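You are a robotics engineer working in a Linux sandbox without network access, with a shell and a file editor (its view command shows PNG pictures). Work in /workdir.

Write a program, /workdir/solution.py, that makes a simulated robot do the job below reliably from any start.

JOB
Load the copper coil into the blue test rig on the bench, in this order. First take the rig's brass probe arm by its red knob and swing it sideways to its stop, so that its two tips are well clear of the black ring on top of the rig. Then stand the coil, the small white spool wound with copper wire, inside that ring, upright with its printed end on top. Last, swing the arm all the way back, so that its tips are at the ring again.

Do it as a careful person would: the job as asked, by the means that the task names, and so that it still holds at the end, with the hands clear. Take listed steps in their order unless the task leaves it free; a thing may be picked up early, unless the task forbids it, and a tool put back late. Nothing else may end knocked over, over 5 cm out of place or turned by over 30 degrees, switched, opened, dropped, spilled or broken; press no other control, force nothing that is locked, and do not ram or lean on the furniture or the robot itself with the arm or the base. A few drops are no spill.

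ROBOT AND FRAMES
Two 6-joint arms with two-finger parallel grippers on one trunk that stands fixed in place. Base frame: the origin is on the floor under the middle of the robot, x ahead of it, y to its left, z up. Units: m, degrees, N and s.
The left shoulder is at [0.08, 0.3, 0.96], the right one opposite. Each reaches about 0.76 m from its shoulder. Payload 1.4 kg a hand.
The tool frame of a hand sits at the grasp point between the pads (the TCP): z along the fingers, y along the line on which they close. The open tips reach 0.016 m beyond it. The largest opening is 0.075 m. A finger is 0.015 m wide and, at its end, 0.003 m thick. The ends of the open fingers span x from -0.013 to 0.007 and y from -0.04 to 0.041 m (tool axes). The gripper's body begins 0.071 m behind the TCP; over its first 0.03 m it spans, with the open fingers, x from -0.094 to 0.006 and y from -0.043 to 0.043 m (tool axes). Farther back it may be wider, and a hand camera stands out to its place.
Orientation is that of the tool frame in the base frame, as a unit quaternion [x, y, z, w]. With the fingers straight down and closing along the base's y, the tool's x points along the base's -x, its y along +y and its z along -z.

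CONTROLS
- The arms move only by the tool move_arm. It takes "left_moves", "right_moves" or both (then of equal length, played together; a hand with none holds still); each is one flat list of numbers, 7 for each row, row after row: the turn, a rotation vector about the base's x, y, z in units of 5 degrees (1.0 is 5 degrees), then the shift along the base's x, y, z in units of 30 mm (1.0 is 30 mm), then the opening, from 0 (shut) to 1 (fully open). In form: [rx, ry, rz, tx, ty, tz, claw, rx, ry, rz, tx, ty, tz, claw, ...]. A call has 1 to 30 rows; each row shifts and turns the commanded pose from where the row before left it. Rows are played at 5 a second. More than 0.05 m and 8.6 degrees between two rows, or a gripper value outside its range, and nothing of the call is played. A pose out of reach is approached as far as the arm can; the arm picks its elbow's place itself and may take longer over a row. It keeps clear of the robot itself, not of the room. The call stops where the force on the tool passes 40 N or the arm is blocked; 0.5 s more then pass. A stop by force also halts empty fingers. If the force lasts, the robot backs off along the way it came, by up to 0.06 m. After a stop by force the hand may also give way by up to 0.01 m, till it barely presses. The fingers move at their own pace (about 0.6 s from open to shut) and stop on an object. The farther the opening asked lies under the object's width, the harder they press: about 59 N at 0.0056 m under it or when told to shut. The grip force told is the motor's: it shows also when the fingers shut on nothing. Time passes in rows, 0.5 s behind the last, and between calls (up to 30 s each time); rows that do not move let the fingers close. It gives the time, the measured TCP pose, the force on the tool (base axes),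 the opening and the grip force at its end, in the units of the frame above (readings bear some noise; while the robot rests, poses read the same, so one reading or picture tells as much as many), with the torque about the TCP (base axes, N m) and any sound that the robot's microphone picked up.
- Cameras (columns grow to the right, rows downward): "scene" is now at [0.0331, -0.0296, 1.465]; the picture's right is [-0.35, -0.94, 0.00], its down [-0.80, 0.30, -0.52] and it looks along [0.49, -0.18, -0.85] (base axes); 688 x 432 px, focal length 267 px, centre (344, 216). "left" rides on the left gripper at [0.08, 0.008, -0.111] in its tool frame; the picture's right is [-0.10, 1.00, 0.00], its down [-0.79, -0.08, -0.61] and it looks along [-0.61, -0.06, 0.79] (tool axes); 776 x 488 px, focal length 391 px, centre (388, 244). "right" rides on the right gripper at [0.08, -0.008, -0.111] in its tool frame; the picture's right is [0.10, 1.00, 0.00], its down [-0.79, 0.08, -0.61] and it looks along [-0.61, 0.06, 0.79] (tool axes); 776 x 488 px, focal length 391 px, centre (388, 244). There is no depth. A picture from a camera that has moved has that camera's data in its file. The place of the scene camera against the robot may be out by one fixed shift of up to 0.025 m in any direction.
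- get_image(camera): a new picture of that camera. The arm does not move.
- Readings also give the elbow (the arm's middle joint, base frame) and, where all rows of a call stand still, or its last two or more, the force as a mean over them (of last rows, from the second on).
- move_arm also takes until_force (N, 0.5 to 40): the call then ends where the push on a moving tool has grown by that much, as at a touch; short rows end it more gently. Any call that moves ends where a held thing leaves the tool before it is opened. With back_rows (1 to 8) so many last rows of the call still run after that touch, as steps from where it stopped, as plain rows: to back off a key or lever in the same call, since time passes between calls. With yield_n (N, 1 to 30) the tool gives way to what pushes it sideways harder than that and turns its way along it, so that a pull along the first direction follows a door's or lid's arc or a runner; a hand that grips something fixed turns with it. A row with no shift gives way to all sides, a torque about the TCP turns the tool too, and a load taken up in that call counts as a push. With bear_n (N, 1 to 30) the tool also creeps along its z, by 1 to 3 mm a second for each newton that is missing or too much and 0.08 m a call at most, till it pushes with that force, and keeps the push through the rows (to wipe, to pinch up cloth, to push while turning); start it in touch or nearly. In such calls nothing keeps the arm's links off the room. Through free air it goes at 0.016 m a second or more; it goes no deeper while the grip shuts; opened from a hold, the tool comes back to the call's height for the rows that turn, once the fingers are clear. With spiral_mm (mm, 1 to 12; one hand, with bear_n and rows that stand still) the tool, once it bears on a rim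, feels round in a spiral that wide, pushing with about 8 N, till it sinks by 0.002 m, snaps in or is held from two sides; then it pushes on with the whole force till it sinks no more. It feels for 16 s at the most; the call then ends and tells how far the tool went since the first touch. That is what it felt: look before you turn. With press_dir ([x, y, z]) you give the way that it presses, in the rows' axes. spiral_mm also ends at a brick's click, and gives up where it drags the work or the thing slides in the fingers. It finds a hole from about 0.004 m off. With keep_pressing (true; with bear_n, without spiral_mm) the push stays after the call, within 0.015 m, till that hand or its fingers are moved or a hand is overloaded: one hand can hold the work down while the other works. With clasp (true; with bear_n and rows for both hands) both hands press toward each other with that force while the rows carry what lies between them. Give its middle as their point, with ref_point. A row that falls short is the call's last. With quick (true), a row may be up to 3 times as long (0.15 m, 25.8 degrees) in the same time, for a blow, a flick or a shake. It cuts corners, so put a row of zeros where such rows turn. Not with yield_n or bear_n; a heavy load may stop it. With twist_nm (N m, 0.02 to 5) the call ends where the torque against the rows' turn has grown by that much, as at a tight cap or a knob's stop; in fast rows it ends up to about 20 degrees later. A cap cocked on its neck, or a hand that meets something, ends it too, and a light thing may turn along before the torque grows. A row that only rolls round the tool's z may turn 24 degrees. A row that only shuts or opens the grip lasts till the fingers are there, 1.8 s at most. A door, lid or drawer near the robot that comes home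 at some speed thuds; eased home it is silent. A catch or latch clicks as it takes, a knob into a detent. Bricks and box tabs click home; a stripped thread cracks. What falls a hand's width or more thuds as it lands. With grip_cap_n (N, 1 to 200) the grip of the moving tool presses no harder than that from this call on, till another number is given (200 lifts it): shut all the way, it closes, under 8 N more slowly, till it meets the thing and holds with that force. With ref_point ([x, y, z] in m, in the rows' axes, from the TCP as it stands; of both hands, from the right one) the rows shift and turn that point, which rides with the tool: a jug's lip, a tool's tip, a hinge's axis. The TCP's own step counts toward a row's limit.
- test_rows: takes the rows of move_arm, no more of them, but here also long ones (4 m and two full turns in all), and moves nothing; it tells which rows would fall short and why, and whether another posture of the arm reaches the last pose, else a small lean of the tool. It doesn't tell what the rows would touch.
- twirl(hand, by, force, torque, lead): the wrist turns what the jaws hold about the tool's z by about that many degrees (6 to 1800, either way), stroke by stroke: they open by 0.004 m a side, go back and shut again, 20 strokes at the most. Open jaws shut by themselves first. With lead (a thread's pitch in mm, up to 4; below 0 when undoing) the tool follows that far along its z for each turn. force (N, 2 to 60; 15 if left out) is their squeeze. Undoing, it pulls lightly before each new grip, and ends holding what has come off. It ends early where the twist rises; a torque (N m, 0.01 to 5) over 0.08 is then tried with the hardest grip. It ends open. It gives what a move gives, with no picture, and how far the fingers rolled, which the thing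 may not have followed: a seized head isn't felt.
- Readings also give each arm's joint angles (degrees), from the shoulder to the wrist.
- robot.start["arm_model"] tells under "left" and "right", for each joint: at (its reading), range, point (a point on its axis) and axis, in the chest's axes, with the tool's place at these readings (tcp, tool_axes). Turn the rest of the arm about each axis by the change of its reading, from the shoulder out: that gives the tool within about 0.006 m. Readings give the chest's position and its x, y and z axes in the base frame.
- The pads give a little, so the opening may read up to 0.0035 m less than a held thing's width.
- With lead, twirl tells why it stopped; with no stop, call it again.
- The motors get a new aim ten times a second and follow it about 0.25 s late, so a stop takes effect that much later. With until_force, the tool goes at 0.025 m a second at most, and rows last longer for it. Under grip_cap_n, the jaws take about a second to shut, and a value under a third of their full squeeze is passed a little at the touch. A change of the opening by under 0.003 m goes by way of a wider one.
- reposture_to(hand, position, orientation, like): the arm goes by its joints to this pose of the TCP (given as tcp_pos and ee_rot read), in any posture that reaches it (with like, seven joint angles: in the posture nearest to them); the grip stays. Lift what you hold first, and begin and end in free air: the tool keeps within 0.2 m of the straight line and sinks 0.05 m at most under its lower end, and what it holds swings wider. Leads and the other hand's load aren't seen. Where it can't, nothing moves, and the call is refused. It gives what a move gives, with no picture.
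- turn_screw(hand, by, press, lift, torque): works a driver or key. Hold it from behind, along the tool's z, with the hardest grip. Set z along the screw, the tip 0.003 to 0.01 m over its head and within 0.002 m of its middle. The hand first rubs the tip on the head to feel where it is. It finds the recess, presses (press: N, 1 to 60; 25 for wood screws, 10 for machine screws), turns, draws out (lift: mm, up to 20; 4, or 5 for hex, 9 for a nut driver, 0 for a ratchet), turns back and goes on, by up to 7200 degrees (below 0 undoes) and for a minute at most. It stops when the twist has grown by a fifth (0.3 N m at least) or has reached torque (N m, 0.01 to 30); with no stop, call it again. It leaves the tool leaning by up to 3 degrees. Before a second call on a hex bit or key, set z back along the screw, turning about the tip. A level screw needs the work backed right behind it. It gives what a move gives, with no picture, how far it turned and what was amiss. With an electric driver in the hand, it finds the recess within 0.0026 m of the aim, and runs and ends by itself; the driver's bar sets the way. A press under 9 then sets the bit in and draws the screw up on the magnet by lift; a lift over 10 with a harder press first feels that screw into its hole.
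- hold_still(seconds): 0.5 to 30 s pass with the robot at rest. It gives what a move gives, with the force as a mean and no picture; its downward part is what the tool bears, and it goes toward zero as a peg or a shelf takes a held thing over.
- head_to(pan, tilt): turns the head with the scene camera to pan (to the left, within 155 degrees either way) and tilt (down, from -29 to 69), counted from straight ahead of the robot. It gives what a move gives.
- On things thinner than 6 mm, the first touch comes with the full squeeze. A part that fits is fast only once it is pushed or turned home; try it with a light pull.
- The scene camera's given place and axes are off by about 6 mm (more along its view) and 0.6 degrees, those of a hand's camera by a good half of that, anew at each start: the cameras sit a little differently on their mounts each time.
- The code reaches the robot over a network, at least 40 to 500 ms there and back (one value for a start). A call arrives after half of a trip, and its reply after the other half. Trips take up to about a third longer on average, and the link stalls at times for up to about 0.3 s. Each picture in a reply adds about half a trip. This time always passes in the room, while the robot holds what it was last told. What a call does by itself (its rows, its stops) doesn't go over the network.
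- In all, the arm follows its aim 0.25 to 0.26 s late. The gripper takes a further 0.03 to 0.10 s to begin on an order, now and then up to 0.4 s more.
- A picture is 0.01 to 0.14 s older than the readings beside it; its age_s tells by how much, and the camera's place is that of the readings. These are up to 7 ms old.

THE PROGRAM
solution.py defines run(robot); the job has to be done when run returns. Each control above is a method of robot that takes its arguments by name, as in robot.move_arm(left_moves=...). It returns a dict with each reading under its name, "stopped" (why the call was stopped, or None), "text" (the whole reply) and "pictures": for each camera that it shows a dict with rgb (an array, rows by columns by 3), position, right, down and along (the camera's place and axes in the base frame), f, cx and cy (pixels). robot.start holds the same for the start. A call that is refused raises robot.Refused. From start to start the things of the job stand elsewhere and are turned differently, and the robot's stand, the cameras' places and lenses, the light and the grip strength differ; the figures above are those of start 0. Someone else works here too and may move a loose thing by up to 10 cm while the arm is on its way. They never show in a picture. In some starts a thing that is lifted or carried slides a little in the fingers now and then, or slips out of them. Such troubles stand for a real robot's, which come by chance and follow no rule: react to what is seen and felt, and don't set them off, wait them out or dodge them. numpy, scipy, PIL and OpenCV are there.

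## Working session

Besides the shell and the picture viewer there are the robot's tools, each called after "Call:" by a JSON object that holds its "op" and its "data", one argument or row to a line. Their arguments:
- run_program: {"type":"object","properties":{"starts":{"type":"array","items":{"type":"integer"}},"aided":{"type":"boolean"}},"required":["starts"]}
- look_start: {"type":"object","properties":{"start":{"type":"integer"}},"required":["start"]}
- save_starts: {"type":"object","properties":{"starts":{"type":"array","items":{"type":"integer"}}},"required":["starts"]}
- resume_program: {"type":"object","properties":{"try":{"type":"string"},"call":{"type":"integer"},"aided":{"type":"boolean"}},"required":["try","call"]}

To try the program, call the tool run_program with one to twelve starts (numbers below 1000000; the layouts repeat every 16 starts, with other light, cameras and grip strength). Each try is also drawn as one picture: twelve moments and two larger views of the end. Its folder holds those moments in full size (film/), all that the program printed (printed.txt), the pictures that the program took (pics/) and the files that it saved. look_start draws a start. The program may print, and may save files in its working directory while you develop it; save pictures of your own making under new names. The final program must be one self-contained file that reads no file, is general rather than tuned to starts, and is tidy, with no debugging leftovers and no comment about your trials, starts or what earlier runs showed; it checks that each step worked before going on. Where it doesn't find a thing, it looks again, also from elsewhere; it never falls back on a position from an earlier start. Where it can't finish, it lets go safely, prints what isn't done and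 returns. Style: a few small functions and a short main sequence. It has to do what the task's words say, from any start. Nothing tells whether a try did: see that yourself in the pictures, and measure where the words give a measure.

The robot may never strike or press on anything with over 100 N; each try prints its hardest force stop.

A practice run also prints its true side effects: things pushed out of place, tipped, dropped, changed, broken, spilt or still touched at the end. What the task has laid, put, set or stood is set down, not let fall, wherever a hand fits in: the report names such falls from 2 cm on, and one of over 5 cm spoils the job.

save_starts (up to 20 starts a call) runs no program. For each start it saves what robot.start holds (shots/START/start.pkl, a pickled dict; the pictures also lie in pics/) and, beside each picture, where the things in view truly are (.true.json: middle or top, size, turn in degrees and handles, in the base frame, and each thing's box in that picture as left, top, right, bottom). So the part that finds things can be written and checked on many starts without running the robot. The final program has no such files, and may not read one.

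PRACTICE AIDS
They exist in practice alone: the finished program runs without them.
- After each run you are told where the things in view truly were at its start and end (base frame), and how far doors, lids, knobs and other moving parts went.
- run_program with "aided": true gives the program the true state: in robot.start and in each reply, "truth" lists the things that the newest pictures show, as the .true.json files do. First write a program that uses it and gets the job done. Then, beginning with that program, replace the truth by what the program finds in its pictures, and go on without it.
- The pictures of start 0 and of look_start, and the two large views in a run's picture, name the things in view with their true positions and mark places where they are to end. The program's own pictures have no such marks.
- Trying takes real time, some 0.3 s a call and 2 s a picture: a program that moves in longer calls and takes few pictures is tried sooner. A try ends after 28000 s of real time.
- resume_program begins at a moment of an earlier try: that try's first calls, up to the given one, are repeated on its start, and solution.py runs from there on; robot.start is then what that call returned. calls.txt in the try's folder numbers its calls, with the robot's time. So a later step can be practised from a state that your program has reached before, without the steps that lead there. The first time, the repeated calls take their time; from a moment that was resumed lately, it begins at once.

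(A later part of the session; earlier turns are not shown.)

View /tmp/a.png

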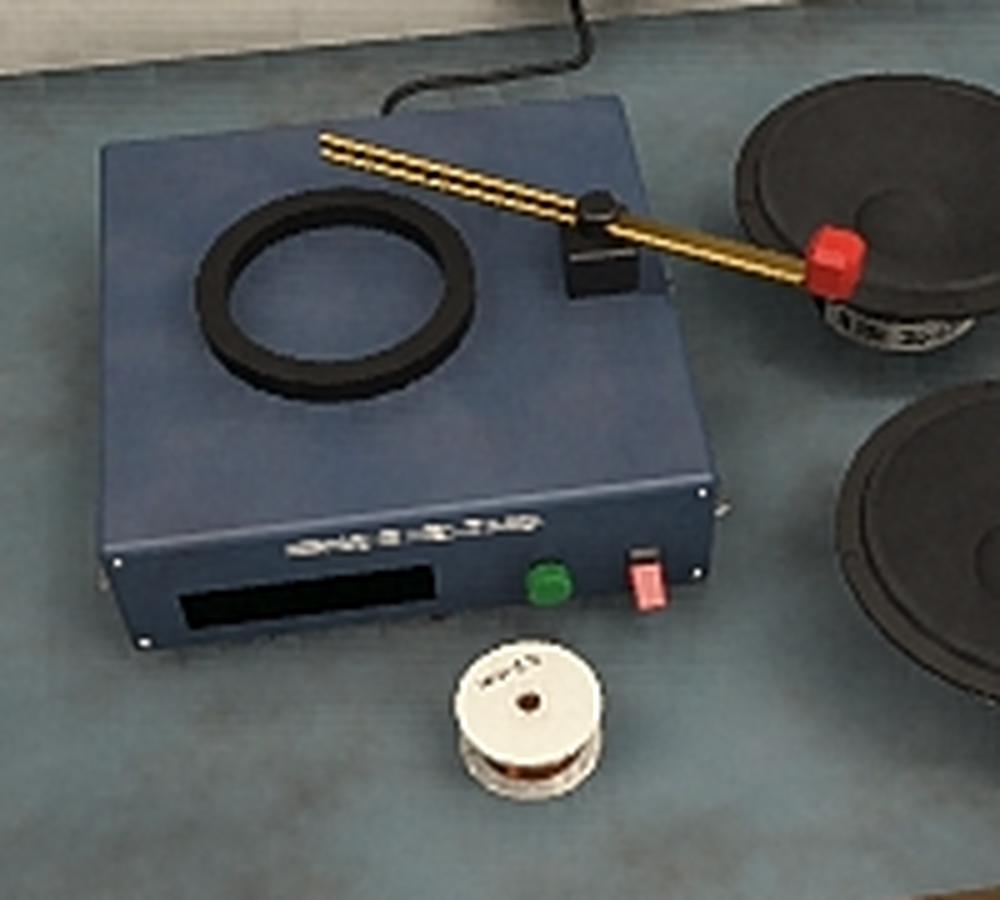

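View /tmp/b.png

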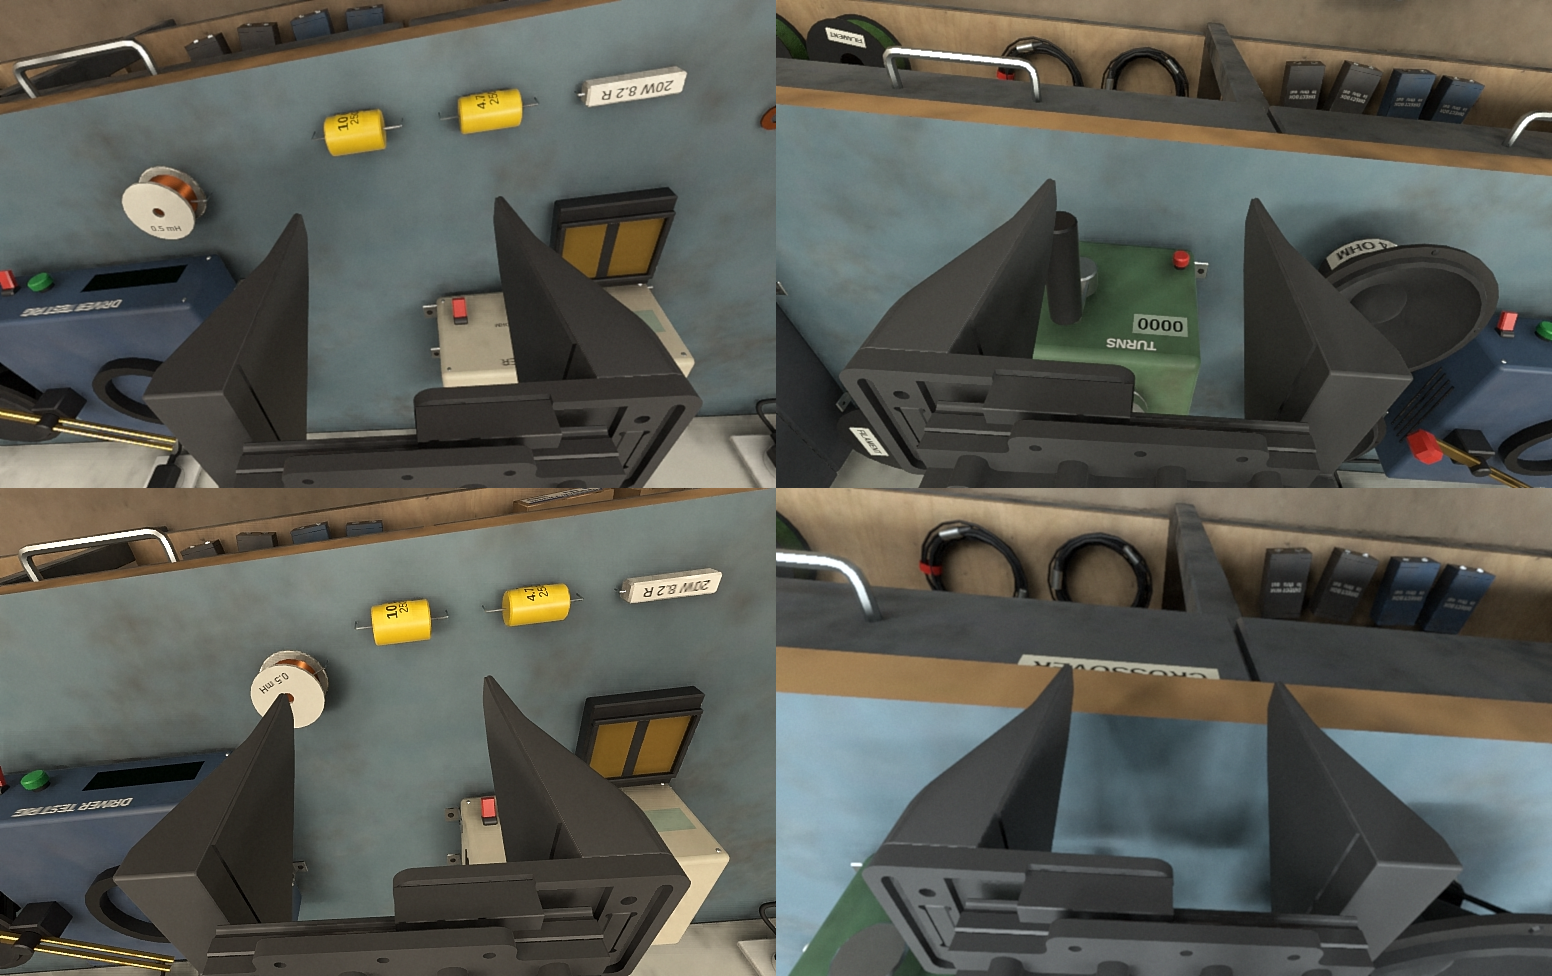

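```bash
mkdir -p /workdir/dev && cd /workdir/dev && cat > kin.py <<'EOF'
import numpy as np, pickle
from scipy.spatial.transform import Rotation as Rot
from scipy.optimize import least_squares
d=pickle.load(open('/workdir/shots/0/start.pkl','rb'))
M=d['arm_model']
def fk(hand,q,pts=False):
    m=M[hand]; R=np.eye(3); t=np.zeros(3); P=[]
    for a,p,ax,qq in zip(m['at'],m['point'],m['axis'],q):
        p=np.array(p); ax=np.array(ax,float)
        P.append(R@p+t+[0,0,.96])
        if not ax.any(): continue
        Rj=Rot.from_rotvec(ax/np.linalg.norm(ax)*np.radians(qq-a)).as_matrix()
        t=t+R@(p-Rj@p); R=R@Rj
    out=(R@np.array(m['tcp'])+t+[0,0,.96], R@np.array(m['tool_axes']).T)
    return out+(P,) if pts else out
def ori(yaw,lean):
    return (Rot.from_euler('z',yaw,degrees=True)*Rot.from_euler('y',180-lean,degrees=True)).as_matrix()
def ik(hand,p,R,q0=None):
    m=M[hand]; rg=np.array(m['range']); idx=[0,1,3,4,5,6]
    def f(x):
        q=np.zeros(7); q[idx]=x
        pp,RR=fk(hand,q)
        return np.r_[pp-p,0.2*Rot.from_matrix(RR@R.T).as_rotvec()]
    best=None
    for x0 in ([0,30,60,40,90,0],[20,40,50,30,90,80],[20,40,50,30,90,-80]):
        r=least_squares(f,x0,bounds=(rg[idx,0],rg[idx,1]),x_scale=50)
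        if best is None or r.cost<best.cost: best=r
        if r.cost<1e-8: break
    return best.x,np.linalg.norm(best.fun)
if __name__=='__main__':
    for hand,p in (('left',[.6,0,.965]),('left',[.6,-.05,.965]),('left',[.55,-.05,.965])):
        print(hand,p)
        for lean in (-60,-45,-30,30,40,45,50,55):
            s=''
            for yaw in range(-180,180,15):
                q,e=ik(hand,np.array(p),ori(yaw,lean))
                if e<1e-3: s+=f' {yaw}:{q[2]:.0f}'
            print('  lean',lean,s)
EOF
time python3 kin.py
```

```text
left [0.6, 0, 0.965]
  lean -60 
  lean -45 
  lean -30 
  lean 30 
  lean 40 
  lean 45  -45:34 -30:40 -15:35
  lean 50  -60:38 -45:52 -30:56 -15:53 0:41
  lean 55  -75:14 -60:53 -45:63 -30:67 -15:64 0:55 15:28
left [0.6, -0.05, 0.965]
  lean -60 
  lean -45 
  lean -30 
  lean 30 
  lean 40 
  lean 45 
  lean 50  -45:32 -30:36 -15:25
  lean 55  -60:38 -45:51 -30:53 -15:47 0:25
left [0.55, -0.05, 0.965]
  lean -60 
  lean -45 
  lean -30 
  lean 30 
  lean 40  -45:29 -30:31 -15:14
  lean 45  -60:41 -45:50 -30:51 -15:44 0:20
  lean 50  -75:38 -60:56 -45:63 -30:63 -15:58 0:44
  lean 55  -75:52 -60:66 -45:72 -30:73 -15:68 0:57 15:24
real	1m21.300s
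user	1m20.892s
sys	0m0.173s
```

```bash
cd /workdir && cat > dev/common.py <<'EOF'
import numpy as np, pickle
from scipy.spatial.transform import Rotation as Rot
def ori(yaw,lean):
    return Rot.from_euler('z',yaw,degrees=True)*Rot.from_euler('y',180-lean,degrees=True)
class X:
    def __init__(s,robot):
        s.r=robot; s.last=robot.start; s.open={'left':1.0,'right':1.0}; s.n=0; s.log=[]
    def pose(s,h):
        return np.array(s.last[h+'_tcp_pos']),Rot.from_quat(s.last[h+'_ee_rot'])
    def note(s,tag,r):
        s.last=r; s.log.append((tag,r)); return r
    def show(s,h,tag=''):
        r=s.last; p,R=s.pose(h); z=R.apply([0,0,1]); y=R.apply([0,1,0])
        print(f"{tag} t={r['time']} {h} p={p} yaw={np.degrees(np.arctan2(-y[0],y[1])):.1f} lean={np.degrees(np.arccos(-z[2])):.1f} roll={np.degrees(np.arcsin(y[2])):.1f} F={r[h+'_ft_force']} T={r[h+'_ft_torque']} w={r[h+'_grip_width']} g={r[h+'_grip_force']} q={r[h+'_joint angles']} stop={r['stopped']} pics={list(r.get('pictures',{}))}")
    def rel(s,h,d,rv=(0,0,0),step=0.03,n=None,**k):
        d=np.array(d,float); rv=np.array(rv,float)
        n=n or int(max(1,np.ceil(np.linalg.norm(d)/step),np.ceil(np.linalg.norm(rv)/6)))
        rows=list(np.r_[rv/5/n,d/0.03/n,s.open[h]])*n
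        s.note('move',s.r.move_arm(**{h+'_moves':[float(v) for v in rows]},**k)); s.show(h,'rel'); return s.last
    def go(s,h,p,R,**k):
        p0,R0=s.pose(h)
        print('goto',np.round(p,4))
        return s.rel(h,np.array(p)-p0,(R*R0.inv()).as_rotvec(degrees=True),**k)
    def pic(s,c,tag=''):
        r=s.note('pic '+tag,s.r.get_image(camera=c)); return r['pictures'][c]
    def save(s):
        pickle.dump(s.log,open('log.pkl','wb'))
def thing(r,n):
    for t in r['truth'] if isinstance(r['truth'],list) else r['truth']['things']:
        if t['name']==n: return t
EOF
cat > dev/e1.py <<'EOF'
def run(robot):
    x=X(robot)
    print(robot.start.keys()); print(type(robot.start['truth']))
    x.go('left',[.42,.15,1.08],ori(0,50))
    print(x.last['text']); print(x.last.keys())
    x.go('left',[.42,.15,1.08],ori(0,50))
    x.rel('left',[0,0,0])
    x.go('right',[.33,-.30,1.14],ori(30,30))
    x.go('right',[.35,-.10,1.16],ori(85,45))
    x.pic('right'); print(x.last['text']);x.pic('scene')
    x.go('right',[.35,-.04,1.18],ori(85,40))
    x.pic('right')
    x.go('left',[.42,.15,1.08],ori(-30,50))
    x.pic('right')
    x.go('right',[.33,-.30,1.10],ori(20,35))
    x.go('right',[.46,-.21,1.03],ori(15,35))
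    x.pic('right')
    x.go('left',[.33,.12,.96],ori(-35,45))
    x.pic('left')
    x.go('left',[.34,.11,1.0],ori(-30,50))
    x.go('left',[.50,.03,1.02],ori(-30,50))
    x.pic('left')
    x.note('head',robot.head_to(pan=0,tilt=50)); print(x.last['text']); print(x.last.keys())
    x.save()
EOF
cat dev/common.py dev/e1.py > solution.py
```

```text
(no output)
```

Call:
{"op": "run_program", "data": {
  "starts": [0],
  "aided": true
}}

```text
start 0: the program crashed; ended at 6 s after 7 calls; force stops 0; side effects: none; picture: runs/002_start0/film.png
truly, at the start (base frame, m): driver test rig contact arm middle [0.527, -0.15, 0.969], turned to 60.0 degrees (shut 0.0, open 60.0); inductor coil middle [0.366, 0.086, 0.874], turned 83.0 degrees; driver test rig cradle top [0.55, 0.0, 0.935], turned -90.0 degrees; coil winder crank middle [0.34, -0.515, 0.956], turned to 0.0 degrees (shut 0.0, open 360.0); capacitor middle [0.33, 0.26, 0.874], turned -90.0 degrees; capacitor middle [0.33, 0.355, 0.872], turned -90.0 degrees; coil winder reset button middle [0.371, -0.435, 0.89], slid to -0.0 (shut 0.0, open 0.004); coil winder chuck middle [0.435, -0.49, 0.995], turned to 0.0 degrees (shut 0.0, open 360.0); power resistor middle [0.33, 0.45, 0.867], turned -90.0 degrees; component meter power switch middle [0.508, 0.322, 0.895], turned to -25.0 degrees (shut -25.0, open 25.0); woofer middle [0.39, -0.26, 0.895], turned -90.0 degrees; sleeved lead middle [0.33, 0.609, 0.865], turned -90.0 degrees; sleeved lead middle [0.37, 0.609, 0.865], turned -90.0 degrees; coil winder supply spool middle [0.6, -0.49, 0.943], turned to 0.0 degrees (shut 0.0, open 360.0); driver test rig sweep button middle [0.421, -0.07, 0.893], slid to -0.0 (shut 0.0, open 0.004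); crossover drawer middle [0.454, -0.66, 0.73], slid to 0.0 (shut 0.0, open 0.38)
truly, at the end (base frame, m): driver test rig contact arm middle [0.527, -0.15, 0.969], turned to 60.0 degrees (shut 0.0, open 60.0); inductor coil middle [0.366, 0.086, 0.874], turned 83.0 degrees; driver test rig cradle top [0.55, 0.0, 0.935], turned -90.0 degrees; coil winder crank middle [0.34, -0.515, 0.956], turned to 0.0 degrees (shut 0.0, open 360.0); coil winder reset button middle [0.371, -0.435, 0.89], slid to -0.0 (shut 0.0, open 0.004); coil winder chuck middle [0.435, -0.49, 0.995], turned to 0.0 degrees (shut 0.0, open 360.0); capacitor middle [0.33, 0.26, 0.874], turned -90.0 degrees; woofer middle [0.39, -0.26, 0.895], turned -90.0 degrees; component meter power switch middle [0.508, 0.322, 0.895], turned to -25.0 degrees (shut -25.0, open 25.0); driver test rig sweep button middle [0.421, -0.07, 0.893], slid to -0.0 (shut 0.0, open 0.004); capacitor middle [0.33, 0.355, 0.872], turned -90.0 degrees; component meter range dial middle [0.51, 0.38, 0.9], turned to 0.0 degrees (shut 0.0, open 120.0); driver test rig power switch middle [0.418, -0.11, 0.888], turned to -25.0 degrees (shut -25.0, open 25.0); coil winder supply spool middle [0.6, -0.49, 0.943], turned to 0.0 degrees (shut 0.0, open 360.0); power resistor middle [0.33, 0.45, 0.867], turned -90.0 degrees; hand tool drawer middle [0.454, -0.02, 0.73], slid to 0.0 (shut 0.0, open 0.38)
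truly, parts that move: driver test rig contact arm turns from 0 (shut) to 60 (open) degrees: 60 at the start, 60 to 60 on the way, 60 at the end; coil winder crank turns from 0 (shut) to 360 (open) degrees: 0 at the start, 0 to 0 on the way, 0 at the end; coil winder reset button slides from 0 (shut) to 4 (open) mm: -0 at the start, -0 to -0 on the way, -0 at the end; coil winder chuck turns from 0 (shut) to 360 (open) degrees: 0 at the start, 0 to 0 on the way, 0 at the end; component meter power switch turns from -25 (shut) to 25 (open) degrees: -25 at the start, -25 to -25 on the way, -25 at the end; coil winder supply spool turns from 0 (shut) to 360 (open) degrees: 0 at the start, 0 to 0 on the way, 0 at the end; driver test rig sweep button slides from 0 (shut) to 4 (open) mm: -0 at the start, -0 to -0 on the way, -0 at the end; crossover drawer slides from 0 (shut) to 380 (open) mm: 0 at the start, 0 to 0 on the way, 0 at the end
t_joint angles: [29.8, -4.2, 0.0, 96.9, 41.6, 112.0, 20.2]
left_elbow: [0.0611, 0.3, 1.2231]
right_tcp_pos: [0.2379, -0.4609, 1.0341]
right_ee_rot: [0.002, 1.0, 0.001, 0.004]
right_ft_force: [0.3, -0.1, 0.4]
right_ft_torque: [-0.02, 0.02, 0.0]
right_grip_width: 0.075
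right_grip_force: 0.1
right_joint angles: [-36.2, 1.3, 0.0, 90.8, 87.6, 89.7, -36.0]
right_elbow: [0.081, -0.315, 1.224]
left joints allow a turn about the tool's z of: [140.0, -100.0]
chest position: [0.0, -0.0, 0.9601]
chest axes: [[1.0, 0.0, 0.0], [0.0, 1.0, 0.0], [0.0, 0.0, 1.0]]
head pan, tilt: [-20.5, 58.5]
dict_keys(['stopped', 'text', 'time', 'left_tcp_pos', 'left_ee_rot', 'left_ft_force', 'left_ft_torque', 'left_grip_width', 'left_grip_force', 'left_joint angles', 'left_elbow', 'right_tcp_pos', 'right_ee_rot', 'right_ft_force', 'right_ft_torque', 'right_grip_width', 'right_grip_force', 'right_joint angles', 'right_elbow', "left joints allow a turn about the tool's z of", 'chest position', 'chest axes', 'head pan, tilt', 'truth', 'pictures'])
goto [0.42 0.15 1.08]
rel t=3.2 left p=[0.4198 0.1499 1.0788] yaw=-0.1 lean=49.8 roll=0.3 F=[0.9, -0.6, 1.3] T=[-0.03, 0.05, -0.04] w=0.075 g=0.1 q=[29.9, -4.1, 0.0, 96.9, 41.6, 112.5, 20.2] stop=None pics=[]
rel t=4.0 left p=[0.4198 0.1499 1.0788] yaw=-0.1 lean=49.8 roll=0.3 F=[0.8, -0.8, -0.4] T=[0.0, 0.04, -0.07] w=0.075 g=0.1 q=[30.0, -4.2, 0.0, 96.9, 41.6, 112.5, 20.2] stop=None pics=[]
goto [ 0.33 -0.3   1.14]
rel t=4.8 right p=[ 0.2457 -0.4493  1.0379] yaw=2.1 lean=2.3 roll=0.6 F=[1.0, -1.1, -0.3] T=[-0.04, 0.02, -0.01] w=0.075 g=0.1 q=[-33.9, 0.2, 0.0, 90.8, 87.6, 88.2, -35.9] stop=None pics=[]
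goto [ 0.35 -0.1   1.16]
rel t=5.6 right p=[ 0.25   -0.439   1.0421] yaw=4.1 lean=4.1 roll=1.4 F=[1.3, -1.6, 1.0] T=[-0.07, -0.01, -0.03] w=0.075 g=0.0 q=[-32.2, -1.0, 0.0, 90.8, 87.8, 86.7, -36.2] stop=None pics=[]
taken
Traceback (most recent call last):
  File "solution.py", line 41, in run
    x.go('right',[.35,-.04,1.18],ori(85,40))
    ~~~~^^^^^^^^^^^^^^^^^^^^^^^^^^^^^^^^^^^^
  File "solution.py", line 21, in go
    p0,R0=s.pose(h)
          ~~~~~~^^^
  File "solution.py", line 9, in pose
    return np.array(s.last[h+'_tcp_pos']),Rot.from_quat(s.last[h+'_ee_rot'])
                    ~~~~~~^^^^^^^^^^^^^^
KeyError: 'right_tcp_pos'
```

```bash
cd /workdir; ls runs/002_start0 runs/002_start0/*; cat runs/002_start0/printed.txt | head -30; cat runs/002_start0/calls.txt | cut -c1-300
```

```text
runs/002_start0/calls.txt
runs/002_start0/film.png
runs/002_start0/printed.txt
runs/002_start0/solution.py

runs/002_start0:
calls.txt
film
film.png
pics
printed.txt
solution.py

runs/002_start0/film:
00_0s.png
01_0s.png
02_6s.png
03_6s.png
04_6s.png
05_6s.png
06_6s.png
07_6s.png
08_6s.png
09_6s.png
10_6s.png
11_6s.png

runs/002_start0/pics:
000_left.json
000_left.png
000_right.json
000_right.png
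000_scene.json
000_scene.png
007_right.json
007_right.png
008_scene.json
008_scene.png
dict_keys(['stopped', 'text', 'time', 'left_tcp_pos', 'left_ee_rot', 'left_ft_force', 'left_ft_torque', 'left_grip_width', 'left_grip_force', 'left_joint angles', 'left_elbow', 'right_tcp_pos', 'right_ee_rot', 'right_ft_force', 'right_ft_torque', 'right_grip_width', 'right_grip_force', 'right_joint angles', 'right_elbow', 'chest position', 'chest axes', 'head pan, tilt', 'truth', 'pictures', 'arm_model'])
<class 'list'>
goto [0.42 0.15 1.08]
rel t=2.4 left p=[0.4197 0.1493 1.0787] yaw=-0.3 lean=49.5 roll=-0.1 F=[3.5, -0.6, 2.7] T=[0.06, 0.11, -0.09] w=0.075 g=0.2 q=[29.8, -4.2, 0.0, 96.9, 41.6, 112.0, 20.2] stop=None pics=[]
time: 2.4
left_tcp_pos: [0.4197, 0.1493, 1.0787]
left_ee_rot: [0.002, 0.908, -0.002, 0.419]
left_ft_force: [3.5, -0.6, 2.7]
left_ft_torque: [0.06, 0.11, -0.09]
left_grip_width: 0.075
left_grip_force: 0.2
left_joint angles: [29.8, -4.2, 0.0, 96.9, 41.6, 112.0, 20.2]
left_elbow: [0.0611, 0.3, 1.2231]
right_tcp_pos: [0.2379, -0.4609, 1.0341]
right_ee_rot: [0.002, 1.0, 0.001, 0.004]
right_ft_force: [0.3, -0.1, 0.4]
right_ft_torque: [-0.02, 0.02, 0.0]
right_grip_width: 0.075
right_grip_force: 0.1
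right_joint angles: [-36.2, 1.3, 0.0, 90.8, 87.6, 89.7, -36.0]
right_elbow: [0.081, -0.315, 1.224]
left joints allow a turn about the tool's z of: [140.0, -100.0]
chest position: [0.0, -0.0, 0.9601]
chest axes: [[1.0, 0.0, 0.0], [0.0, 1.0, 0.0], [0.0, 0.0, 1.0]]
head pan, tilt: [-20.5, 58.5]
dict_keys(['stopped', 'text', 'time', 'left_tcp_pos', 'left_ee_rot', 'left_ft_force', 'left_ft_torque', 'left_grip_width', 'left_grip_force', 'left_joint angles', 'left_elbow', 'right_tcp_pos', 'right_ee_rot', 'right_ft_force', 'right_ft_torque', 'right_grip_width', 'right_grip_force', 'right_joint angles', 'right_elbow', "left joints allow a turn about the tool's z of", 'chest position', 'chest axes', 'head pan, tilt', 'truth', 'pictures'])
goto [0.42 0.15 1.08]
rel t=3.2 left p=[0.4198 0.1499 1.0788] yaw=-0.1 lean=49.8 roll=0.3 F=[0.9, -0.6, 1.3] T=[-0.03, 0.05, -0.04] w=0.075 g=0.1 q=[29.9, -4.1, 0.0, 96.9, 41.6, 112.5, 20.2] stop=None pics=[]
rel t=4.0 left p=[0.4198 0.1499 1.0788] yaw=-0.1 lean=49.8 roll=0.3 F=[0.8, -0.8, -0.4] T=[0.0, 0.04, -0.07] w=0.075 g=0.1 q=[30.0, -4.2, 0.0, 96.9, 41.6, 112.5, 20.2] stop=None pics=[]
goto [ 0.33 -0.3   1.14]
1 2.4 s move_arm
2 3.2 s move_arm
3 4.0 s move_arm
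4 4.8 s move_arm
5 5.6 s move_arm
6 5.7 s get_image
7 5.8 s get_image
```

View /workdir/runs/002_start0/film.png

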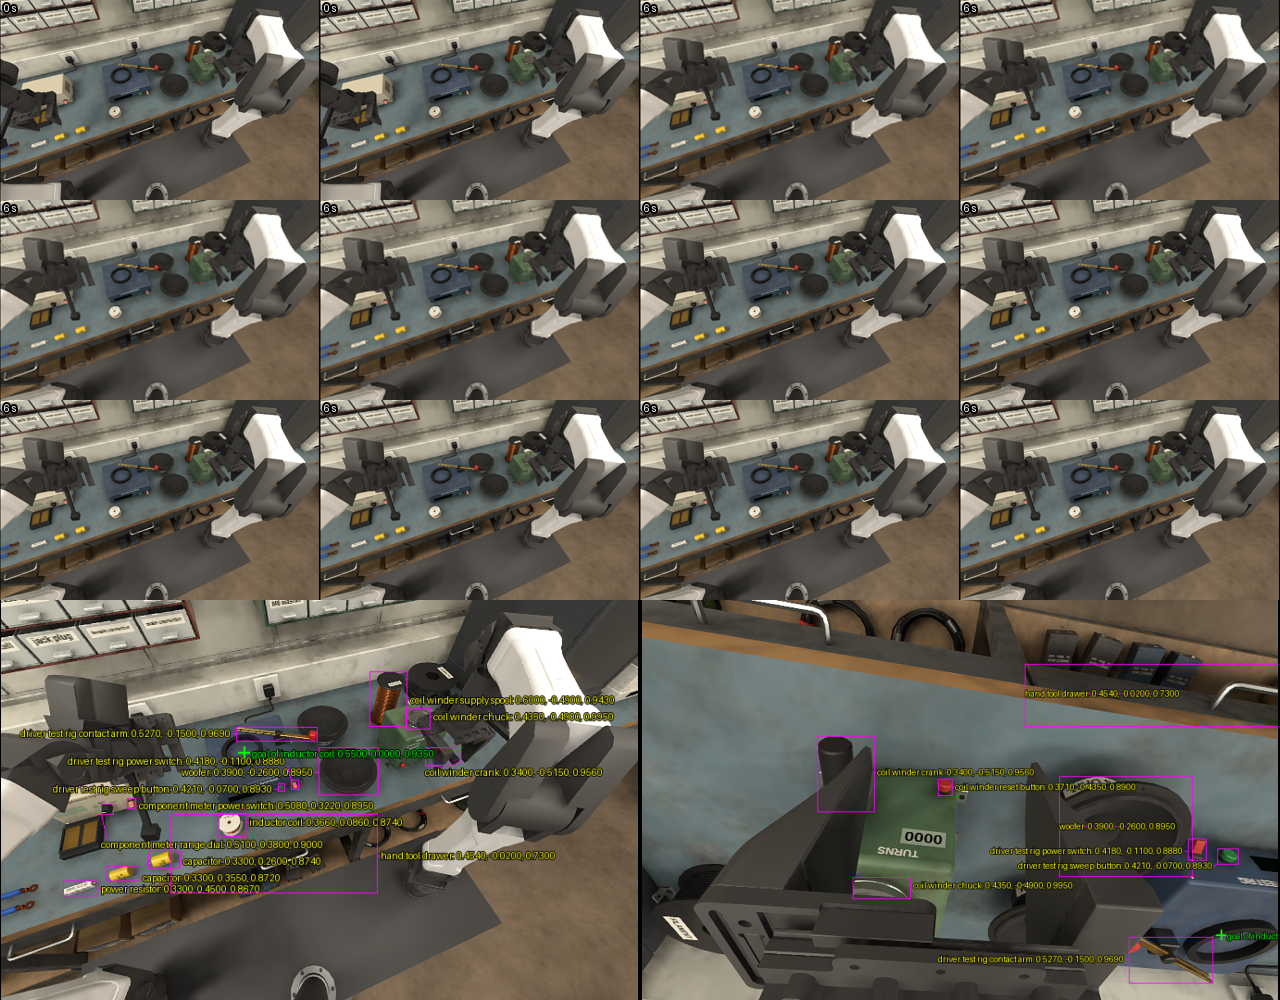

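```bash
cd /workdir && python3 - <<'EOF'
s=open('dev/common.py').read()
s=s.replace("s.last=r; s.log.append((tag,r)); return r","s.last={**s.last,**r}; s.log.append((tag,s.last)); return s.last")
s=s.replace("s.show(h,'rel'); return","s.show(h,'rel'); s.extra(); return")
s=s.replace("    def rel(","""    def extra(s):
        for l in s.last['text'].split('\\n'):
            if not l.startswith(('time','left_','right_','chest','head pan')): print('     >',l)
    def rel(""")
open('dev/common.py','w').write(s)
EOF
cat > dev/e1.py <<'EOF'
def run(robot):
    x=X(robot)
    x.go('left',[.42,.15,1.08],ori(0,50))
    x.go('right',[.33,-.30,1.14],ori(30,30))
    print(x.last['text'])
    x.rel('right',[0,0,.08])
    x.go('right',[.33,-.30,1.14],ori(30,30))
    x.go('right',[.35,-.10,1.16],ori(85,45))
    x.pic('right'); x.pic('scene')
    x.save()
EOF
cat dev/common.py dev/e1.py > solution.py
```

```text
(no output)
```

Call:
{"op": "run_program", "data": {
  "starts": [0],
  "aided": true
}}

```text
start 0: the program ran to its end; ended at 6 s after 7 calls; force stops 0; side effects: none; picture: runs/003_start0/film.png
truly, at the start (base frame, m): driver test rig contact arm middle [0.527, -0.15, 0.969], turned to 60.0 degrees (shut 0.0, open 60.0); inductor coil middle [0.366, 0.086, 0.874], turned 83.0 degrees; driver test rig cradle top [0.55, 0.0, 0.935], turned -90.0 degrees; coil winder crank middle [0.34, -0.515, 0.956], turned to 0.0 degrees (shut 0.0, open 360.0); capacitor middle [0.33, 0.26, 0.874], turned -90.0 degrees; capacitor middle [0.33, 0.355, 0.872], turned -90.0 degrees; coil winder reset button middle [0.371, -0.435, 0.89], slid to -0.0 (shut 0.0, open 0.004); coil winder chuck middle [0.435, -0.49, 0.995], turned to 0.0 degrees (shut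 0.0, open 360.0); power resistor middle [0.33, 0.45, 0.867], turned -90.0 degrees; component meter power switch middle [0.508, 0.322, 0.895], turned to -25.0 degrees (shut -25.0, open 25.0); woofer middle [0.39, -0.26, 0.895], turned -90.0 degrees; sleeved lead middle [0.33, 0.609, 0.865], turned -90.0 degrees; sleeved lead middle [0.37, 0.609, 0.865], turned -90.0 degrees; coil winder supply spool middle [0.6, -0.49, 0.943], turned to 0.0 degrees (shut 0.0, open 360.0); driver test rig sweep button middle [0.421, -0.07, 0.893], slid to -0.0 (shut 0.0, open 0.004); crossover drawer middle [0.454, -0.66, 0.73], slid to 0.0 (shut 0.0, open 0.38)
truly, at the end (base frame, m): driver test rig contact arm middle [0.527, -0.15, 0.969], turned to 60.0 degrees (shut 0.0, open 60.0); inductor coil middle [0.366, 0.086, 0.874], turned 83.0 degrees; driver test rig cradle top [0.55, 0.0, 0.935], turned -90.0 degrees; coil winder crank middle [0.34, -0.515, 0.956], turned to 0.0 degrees (shut 0.0, open 360.0); coil winder reset button middle [0.371, -0.435, 0.89], slid to -0.0 (shut 0.0, open 0.004); coil winder chuck middle [0.435, -0.49, 0.995], turned to 0.0 degrees (shut 0.0, open 360.0); capacitor middle [0.33, 0.26, 0.874], turned -90.0 degrees; woofer middle [0.39, -0.26, 0.895], turned -90.0 degrees; component meter power switch middle [0.508, 0.322, 0.895], turned to -25.0 degrees (shut -25.0, open 25.0); driver test rig sweep button middle [0.421, -0.07, 0.893], slid to -0.0 (shut 0.0, open 0.004); capacitor middle [0.33, 0.355, 0.872], turned -90.0 degrees; component meter range dial middle [0.51, 0.38, 0.9], turned to 0.0 degrees (shut 0.0, open 120.0); driver test rig power switch middle [0.418, -0.11, 0.888], turned to -25.0 degrees (shut -25.0, open 25.0); coil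 winder supply spool middle [0.6, -0.49, 0.943], turned to 0.0 degrees (shut 0.0, open 360.0); power resistor middle [0.33, 0.45, 0.867], turned -90.0 degrees; empty bobbin middle [0.53, -0.63, 0.874], turned 0.0 degrees
truly, parts that move: driver test rig contact arm turns from 0 (shut) to 60 (open) degrees: 60 at the start, 60 to 60 on the way, 60 at the end; coil winder crank turns from 0 (shut) to 360 (open) degrees: 0 at the start, 0 to 0 on the way, 0 at the end; coil winder reset button slides from 0 (shut) to 4 (open) mm: -0 at the start, -0 to -0 on the way, -0 at the end; coil winder chuck turns from 0 (shut) to 360 (open) degrees: 0 at the start, 0 to 0 on the way, 0 at the end; component meter power switch turns from -25 (shut) to 25 (open) degrees: -25 at the start, -25 to -25 on the way, -25 at the end; coil winder supply spool turns from 0 (shut) to 360 (open) degrees: 0 at the start, 0 to 0 on the way, 0 at the end; driver test rig sweep button slides from 0 (shut) to 4 (open) mm: -0 at the start, -0 to -0 on the way, -0 at the end; crossover drawer slides from 0 (shut) to 380 (open) mm: 0 at the start, 0 to 0 on the way, 0 at the end
36.0] stop=None pics=[]
     > right hand out of reach, approached as far as the arm can: row 1 (row 1: joint 4 at its end (1 is at the shoulder); short by 0.01 m and 2.0 degrees)
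     > right joints allow a turn about the tool's z of: [140.0, -60.0]
time: 3.2
left_tcp_pos: [0.4193, 0.1492, 1.0784]
left_ee_rot: [0.004, 0.909, -0.001, 0.417]
left_ft_force: [2.2, -1.3, 1.3]
left_ft_torque: [-0.02, 0.02, -0.04]
left_grip_width: 0.075
left_grip_force: 0.0
left_joint angles: [29.8, -4.0, 0.0, 96.6, 42.0, 111.9, 20.1]
left_elbow: [0.0621, 0.299, 1.2231]
right_tcp_pos: [0.2446, -0.45, 1.0384]
right_ee_rot: [-0.017, 1.0, 0.005, 0.02]
right_ft_force: [0.5, -1.7, 0.9]
right_ft_torque: [-0.06, 0.0, -0.03]
right_grip_width: 0.075
right_grip_force: 0.2
right_joint angles: [-34.1, 0.0, 0.0, 90.8, 87.6, 88.2, -36.0]
right_elbow: [0.0769, -0.3111, 1.2238]
right hand out of reach, approached as far as the arm can: row 1 (row 1: joint 4 at its end (1 is at the shoulder); short by 0.01 m and 2.0 degrees)
right joints allow a turn about the tool's z of: [140.0, -60.0]
chest position: [0.0, -0.0, 0.9601]
chest axes: [[1.0, 0.0, 0.0], [0.0, 1.0, 0.0], [0.0, 0.0, 1.0]]
head pan, tilt: [-20.5, 58.5]
rel t=4.0 right p=[ 0.2444 -0.4498  1.0385] yaw=2.0 lean=2.4 roll=0.5 F=[0.1, -1.1, -1.0] T=[-0.08, -0.02, -0.02] w=0.075 g=0.0 q=[-34.1, 0.0, 0.0, 90.8, 87.7, 88.2, -36.0] stop=None pics=[]
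     > right hand out of reach, approached as far as the arm can: row 1 (row 1: joint 4 at its end (1 is at the shoulder); short by 0.027 m and 0.0 degrees)
     > right joints allow a turn about the tool's z of: [140.0, -60.0]
goto [ 0.33 -0.3   1.14]
rel t=4.8 right p=[ 0.2529 -0.4358  1.0452] yaw=4.6 lean=5.1 roll=0.9 F=[1.0, -0.1, -0.4] T=[-0.06, 0.01, -0.04] w=0.075 g=0.0 q=[-31.5, -1.6, 0.0, 90.5, 87.6, 86.3, -35.9] stop=None pics=[]
     > right hand out of reach, approached as far as the arm can: row 1 (row 1: joint 4 at its end (1 is at the shoulder); short by 0.011 m and 2.0 degrees)
     > right joints allow a turn about the tool's z of: [140.0, -70.0]
goto [ 0.35 -0.1   1.16]
rel t=5.6 right p=[ 0.2575 -0.4241  1.0486] yaw=6.9 lean=6.7 roll=1.6 F=[0.3, 0.5, -1.8] T=[-0.04, 0.0, -0.01] w=0.075 g=0.1 q=[-29.4, -2.6, 0.0, 90.5, 87.8, 84.9, -36.1] stop=None pics=[]
     > right hand out of reach, approached as far as the arm can: row 1 (row 1: joint 4 at its end (1 is at the shoulder); short by 0.014 m and 3.0 degrees)
     > right joints allow a turn about the tool's z of: [140.0, -60.0]
```

```bash
cd /workdir && cat > dev/e1.py <<'EOF'
def run(robot):
    x=X(robot)
    x.go('left',[.42,.15,1.08],ori(0,50))
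    x.go('right',[.28,-.46,1.07],ori(0,25))
    x.go('right',[.33,-.30,1.14],ori(30,45))
    x.go('right',[.36,-.10,1.16],ori(75,50))
    x.pic('right'); x.pic('scene')
    x.go('right',[.36,-.04,1.18],ori(80,50))
    x.pic('right')
    x.go('left',[.42,.15,1.08],ori(-30,50))
    x.pic('right')
    x.go('right',[.36,-.30,1.10],ori(20,40))
    x.go('right',[.46,-.21,1.03],ori(15,35))
    x.pic('right')
    x.go('left',[.33,.12,.96],ori(-35,45))
    x.pic('left')
    x.go('left',[.34,.11,1.0],ori(-30,50))
    x.go('left',[.50,.03,1.02],ori(-30,50))
    x.pic('left')
    x.note('head',robot.head_to(pan=0,tilt=50)); print(x.last['text']); print(x.last['pictures'].keys())
    print(robot.test_rows(left_moves=[0,0,0,5,0,0,1]))
    print(robot.test_rows(left_moves=[0,0,0,-1,0,0,1]))
    x.save()
EOF
cat dev/common.py dev/e1.py > solution.py
```

```text
(no output)
```

Call:
{"op": "run_program", "data": {
  "starts": [0],
  "aided": true
}}

```text
start 0: the program ran to its end; ended at 23 s after 21 calls; force stops 0; side effects: none; picture: runs/004_start0/film.png
truly, at the start (base frame, m): driver test rig contact arm middle [0.527, -0.15, 0.969], turned to 60.0 degrees (shut 0.0, open 60.0); inductor coil middle [0.366, 0.086, 0.874], turned 83.0 degrees; driver test rig cradle top [0.55, 0.0, 0.935], turned -90.0 degrees; coil winder crank middle [0.34, -0.515, 0.956], turned to 0.0 degrees (shut 0.0, open 360.0); capacitor middle [0.33, 0.26, 0.874], turned -90.0 degrees; capacitor middle [0.33, 0.355, 0.872], turned -90.0 degrees; coil winder reset button middle [0.371, -0.435, 0.89], slid to -0.0 (shut 0.0, open 0.004); coil winder chuck middle [0.435, -0.49, 0.995], turned to 0.0 degrees (shut 0.0, open 360.0); power resistor middle [0.33, 0.45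, 0.867], turned -90.0 degrees; component meter power switch middle [0.508, 0.322, 0.895], turned to -25.0 degrees (shut -25.0, open 25.0); woofer middle [0.39, -0.26, 0.895], turned -90.0 degrees; sleeved lead middle [0.33, 0.609, 0.865], turned -90.0 degrees; sleeved lead middle [0.37, 0.609, 0.865], turned -90.0 degrees; coil winder supply spool middle [0.6, -0.49, 0.943], turned to 0.0 degrees (shut 0.0, open 360.0); driver test rig sweep button middle [0.421, -0.07, 0.893], slid to -0.0 (shut 0.0, open 0.004); crossover drawer middle [0.454, -0.66, 0.73], slid to 0.0 (shut 0.0, open 0.38)
truly, at the end (base frame, m): driver test rig contact arm middle [0.527, -0.15, 0.969], turned to 60.0 degrees (shut 0.0, open 60.0); inductor coil middle [0.366, 0.086, 0.874], turned 83.0 degrees; driver test rig cradle top [0.55, 0.0, 0.935], turned -90.0 degrees; woofer middle [0.39, -0.26, 0.895], turned -90.0 degrees; driver test rig power switch middle [0.418, -0.11, 0.888], turned to -25.0 degrees (shut -25.0, open 25.0); driver test rig sweep button middle [0.421, -0.07, 0.893], slid to -0.0 (shut 0.0, open 0.004); woofer middle [0.59, -0.26, 0.895], turned -90.0 degrees; coil winder reset button middle [0.371, -0.435, 0.89], slid to -0.0 (shut 0.0, open 0.004); coil winder chuck middle [0.435, -0.49, 0.995], turned to 0.0 degrees (shut 0.0, open 360.0); hand tool drawer middle [0.454, -0.02, 0.73], slid to 0.0 (shut 0.0, open 0.38); driver test rig cord middle [0.752, -0.074, 0.869]; coil winder supply spool middle [0.6, -0.49, 0.943], turned to 0.0 degrees (shut 0.0, open 360.0); component meter power switch middle [0.508, 0.322, 0.895], turned to -25.0 degrees (shut -25.0, open 25.0); capacitor middle [0.33, 0.26, 0.874], turned -90.0 degrees; coil winder crank middle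 [0.34, -0.515, 0.956], turned to 0.0 degrees (shut 0.0, open 360.0); driver test rig plug middle [0.807, -0.14, 0.935], turned -90.0 degrees
truly, parts that move: driver test rig contact arm turns from 0 (shut) to 60 (open) degrees: 60 at the start, 60 to 60 on the way, 60 at the end; coil winder crank turns from 0 (shut) to 360 (open) degrees: 0 at the start, 0 to 0 on the way, 0 at the end; coil winder reset button slides from 0 (shut) to 4 (open) mm: -0 at the start, -0 to -0 on the way, -0 at the end; coil winder chuck turns from 0 (shut) to 360 (open) degrees: 0 at the start, 0 to 0 on the way, 0 at the end; component meter power switch turns from -25 (shut) to 25 (open) degrees: -25 at the start, -25 to -25 on the way, -25 at the end; coil winder supply spool turns from 0 (shut) to 360 (open) degrees: 0 at the start, 0 to 0 on the way, 0 at the end; driver test rig sweep button slides from 0 (shut) to 4 (open) mm: -0 at the start, -0 to -0 on the way, -0 at the end; crossover drawer slides from 0 (shut) to 380 (open) mm: 0 at the start, 0 to 0 on the way, 0 at the end
0.86, 0.888]}, {'name': 'driver test rig cradle', 'top': [0.55, 0.0, 0.935], 'size': [0.092, 0.092], 'yaw': -90.0}, {'name': 'woofer', 'centre': [0.39, -0.26, 0.895], 'size': [0.162, 0.162, 0.071], 'yaw': -90.0, 'tilt': 0, 'foot_top_z': [0.86, 0.931]}, {'name': 'driver test rig power switch', 'centre': [0.418, -0.11, 0.888], 'handles': [[0.415, -0.11, 0.886]], 'moves': 'turns', 'axis': [0.0, 1.0, 0.0], 'pivot': [0.43, -0.11, 0.893], 'now': -25.0, 'shut_open': [-25.0, 25.0]}, {'name': 'driver test rig sweep button', 'centre': [0.421, -0.07, 0.893], 'handles': [[0.417, -0.07, 0.893]], 'moves': 'slides', 'axis': [1.0, 0.0, 0.0], 'now': -0.0, 'shut_open': [0.0, 0.004]}, {'name': 'woofer', 'centre': [0.59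, -0.26, 0.895], 'size': [0.162, 0.162, 0.071], 'yaw': -90.0, 'tilt': 0, 'foot_top_z': [0.86, 0.931]}, {'name': 'coil winder chuck', 'centre': [0.435, -0.49, 0.995], 'moves': 'turns', 'axis': [0.0, 0.0, 1.0], 'pivot': [0.435, -0.49, 0.995], 'now': 0.0, 'shut_open': [0.0, 360.0]}, {'name': 'hand tool drawer', 'centre': [0.454, -0.02, 0.73], 'handles': [[0.263, -0.02, 0.745]], 'moves': 'slides', 'axis': [-1.0, 0.0, 0.0], 'now': 0.0, 'shut_open': [0.0, 0.38]}, {'name': 'driver test rig cord', 'centre': [0.752, -0.074, 0.869], 'corners': [[0.67, -0.02, 0.88], [0.669, -0.027, 0.877], [0.788, -0.142, 0.868], [0.8, -0.136, 0.893]], 'top_z': 0.905}, {'name': 'coil winder supply spool', 'centre': [0.6, -0.49, 0.943], 'moves': 'turns', 'axis': [0.0, 0.0, 1.0], 'pivot': [0.6, -0.49, 0.94], 'now': 0.0, 'shut_open': [0.0, 360.0]}, {'name': 'component meter power switch', 'centre': [0.508, 0.322, 0.895], 'handles': [[0.505, 0.322, 0.893]], 'moves': 'turns', 'axis': [0.0, 1.0, 0.0], 'pivot': [0.52, 0.322, 0.9], 'now': -25.0, 'shut_open': [-25.0, 25.0]}, {'name': 'capacitor', 'centre': [0.33, 0.26, 0.874], 'size': [0.07, 0.028, 0.028], 'yaw': -90.0, 'tilt': 0, 'foot_top_z': [0.86, 0.888]}, {'name': 'coil winder crank', 'centre': [0.34, -0.515, 0.956], 'handles': [[0.318, -0.515, 0.971]], 'moves': 'turns', 'axis': [1.0, 0.0, 0.0], 'pivot': [0.378, -0.515, 0.926], 'now': 0.0, 'shut_open': [0.0, 360.0]}, {'name': 'driver test rig plug', 'centre': [0.807, -0.14, 0.935], 'size': [0.036, 0.04, 0.043], 'yaw': -90.0, 'tilt': 90, 'foot_top_z': [0.915, 0.955]}, {'name': 'component meter range dial', 'centre': [0.51, 0.38, 0.9], 'handles': [[0.507, 0.38, 0.9]], 'moves': 'turns', 'axis': [1.0, 0.0, 0.0], 'pivot': [0.52, 0.38, 0.9], 'now': 0.0, 'shut_open': [0.0, 120.0]}], 'pictures': {}}
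```

```bash
cd /workdir; ls runs/004_start0 runs/004_start0/pics | tr '\n' ' '; cut -c1-420 runs/004_start0/printed.txt | grep -v '^left_\|^right_\|joints allow'
cat > dev/mont.py <<'EOF'
import sys
from PIL import Image, ImageDraw
def mont(files,out,cols=2,scale=1.0,flip=True):
    w,h=int(776*scale),int(488*scale); rows=(len(files)+cols-1)//cols
    W=Image.new('RGB',(w*cols,h*rows))
    for i,f in enumerate(files):
        im=Image.open(f).convert('RGB')
        if flip and ('left' in f.split('/')[-1] or 'right' in f.split('/')[-1]): im=im.rotate(180)
        im=im.resize((int(im.width*scale),int(im.height*scale)),Image.LANCZOS)
        ImageDraw.Draw(im).text((3,3),f[-32:],fill=(255,255,0))
        W.paste(im,((i%cols)*w,(i//cols)*h))
    W.save(out)
if __name__=='__main__':
    mont(sys.argv[4:],sys.argv[1],int(sys.argv[2]),float(sys.argv[3]))
EOF
python3 dev/mont.py /tmp/a.png 2 1 $(ls runs/004_start0/pics/*.png | grep -v 000_)
```

```text
runs/004_start0: calls.txt film film.png log.pkl pics printed.txt solution.py  runs/004_start0/pics: 000_left.json 000_left.png 000_right.json 000_right.png 000_scene.json 000_scene.png 006_right.json 006_right.png 007_scene.json 007_scene.png 009_right.json 009_right.png 011_right.json 011_right.png 015_right.json 015_right.png 017_left.json 017_left.png 021_left.json 021_left.png goto [0.42 0.15 1.08]
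rel t=2.4 left p=[0.4194 0.1499 1.0782] yaw=-0.3 lean=49.5 roll=-0.0 F=[4.1, -0.4, 2.3] T=[0.05, 0.12, -0.1] w=0.075 g=0.2 q=[29.7, -4.2, 0.0, 96.9, 41.7, 111.9, 20.1] stop=None pics=[]
goto [ 0.28 -0.46  1.07]
rel t=4.0 right p=[ 0.2798 -0.4592  1.0695] yaw=0.2 lean=24.4 roll=-0.2 F=[3.1, -1.9, 3.8] T=[-0.07, 0.11, -0.02] w=0.075 g=0.2 q=[-39.7, -7.1, 0.0, 90.8, 77.1, 74.7, -37.3] stop=None pics=[]
goto [ 0.33 -0.3   1.14]
rel t=6.0 right p=[ 0.3298 -0.3023  1.1374] yaw=29.4 lean=44.8 roll=0.3 F=[1.9, -0.6, 3.3] T=[-0.06, 0.12, -0.05] w=0.075 g=0.1 q=[-13.0, -17.0, 0.0, 88.7, 72.1, 61.4, -32.8] stop=None pics=[]
goto [ 0.36 -0.1   1.16]
rel t=8.2 right p=[ 0.3613 -0.1028  1.1633] yaw=74.7 lean=50.4 roll=-0.4 F=[-5.5, -1.2, -7.8] T=[0.02, -0.08, -0.05] w=0.075 g=0.0 q=[20.2, 4.2, 0.0, 65.7, 74.7, 51.4, -41.9] stop=None pics=[]
goto [ 0.36 -0.04  1.18]
rel t=9.8 right p=[ 0.3601 -0.0381  1.1808] yaw=80.7 lean=51.0 roll=0.0 F=[0.9, -1.0, 0.8] T=[0.08, 0.0, 0.11] w=0.075 g=0.0 q=[29.7, 15.2, 0.0, 48.1, 78.9, 52.8, -37.9] stop=None pics=[]
goto [0.42 0.15 1.08]
rel t=11.5 left p=[0.4202 0.15   1.079 ] yaw=-29.4 lean=50.2 roll=-0.2 F=[1.0, -0.1, -0.6] T=[0.02, -0.01, 0.09] w=0.075 g=0.0 q=[20.2, -7.2, 0.0, 100.6, 36.8, 82.9, -5.7] stop=None pics=[]
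goto [ 0.36 -0.3   1.1 ]
rel t=14.6 right p=[ 0.3595 -0.2952  1.0985] yaw=20.3 lean=39.1 roll=0.3 F=[2.8, -0.3, 4.4] T=[0.04, 0.06, 0.1] w=0.075 g=0.0 q=[-5.0, -13.6, 0.0, 94.4, 62.9, 74.1, -20.0] stop=None pics=[]
goto [ 0.46 -0.21  1.03]
rel t=16.2 right p=[ 0.4559 -0.2151  1.0303] yaw=14.7 lean=35.0 roll=-0.0 F=[-2.6, -1.7, -0.8] T=[0.0, 0.13, 0.07] w=0.075 g=0.1 q=[11.7, 7.1, 0.0, 89.8, 48.2, 88.3, -2.5] stop=None pics=[]
goto [0.33 0.12 0.96]
rel t=18.1 left p=[0.3301 0.1197 0.9622] yaw=-35.8 lean=45.0 roll=0.3 F=[4.8, -2.5, 1.6] T=[0.06, 0.1, -0.07] w=0.075 g=0.1 q=[33.1, -18.0, 0.0, 132.7, 20.3, 88.3, -2.1] stop=None pics=[]
goto [0.34 0.11 1.  ]
rel t=19.3 left p=[0.3395 0.1107 0.9952] yaw=-29.7 lean=50.0 roll=-0.3 F=[-2.1, 1.5, -4.4] T=[-0.09, -0.1, -0.06] w=0.075 g=0.1 q=[35.8, -19.6, 0.0, 129.0, 20.7, 94.4, 4.2] stop=None pics=[]
goto [0.5  0.03 1.02]
rel t=21.3 left p=[0.4981 0.0297 1.0262] yaw=-29.5 lean=50.3 roll=-0.1 F=[-7.0, 3.7, -3.8] T=[-0.08, -0.05, 0.09] w=0.075 g=0.1 q=[32.2, 18.9, 0.0, 84.1, 26.6, 92.1, 1.8] stop=None pics=[]
time: 22.8
chest position: [0.0, -0.0, 0.9601]
chest axes: [[1.0, 0.0, 0.0], [0.0, 1.0, 0.0], [0.0, 0.0, 1.0]]
head pan, tilt: [0.0, 50.0]
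dict_keys([])
{'stopped': None, 'text': 'left hand would fall short: row 1 (row 1: the arm is stretched; short by 0.026 m and 0.0 degrees; no clear posture reaches the last pose from here; it does with the tool turned by [-7.0, -13.0, 0.0] degrees about the base axes)', 'left hand would fall short': 'row 1 (row 1: the arm is stretched; short by 0.026 m and 0.0 degrees; no clear posture reaches the last pose from here; it does with
{'stopped': None, 'text': 'every row is in reach', 'every row is in reach': '', 'truth': [{'name': 'driver test rig contact arm', 'centre': [0.527, -0.15, 0.969], 'handles': [[0.5, -0.197, 0.978]], 'moves': 'turns', 'axis': [0.0, 0.0, 1.0], 'pivot': [0.55, -0.11, 0.96], 'now': 60.0, 'shut_open': [0.0, 60.0]}, {'name': 'inductor coil', 'centre': [0.366, 0.086, 0.874], 'size': [0.07, 0.056, 0.028], 'yaw': 83.0, 'tilt':
```

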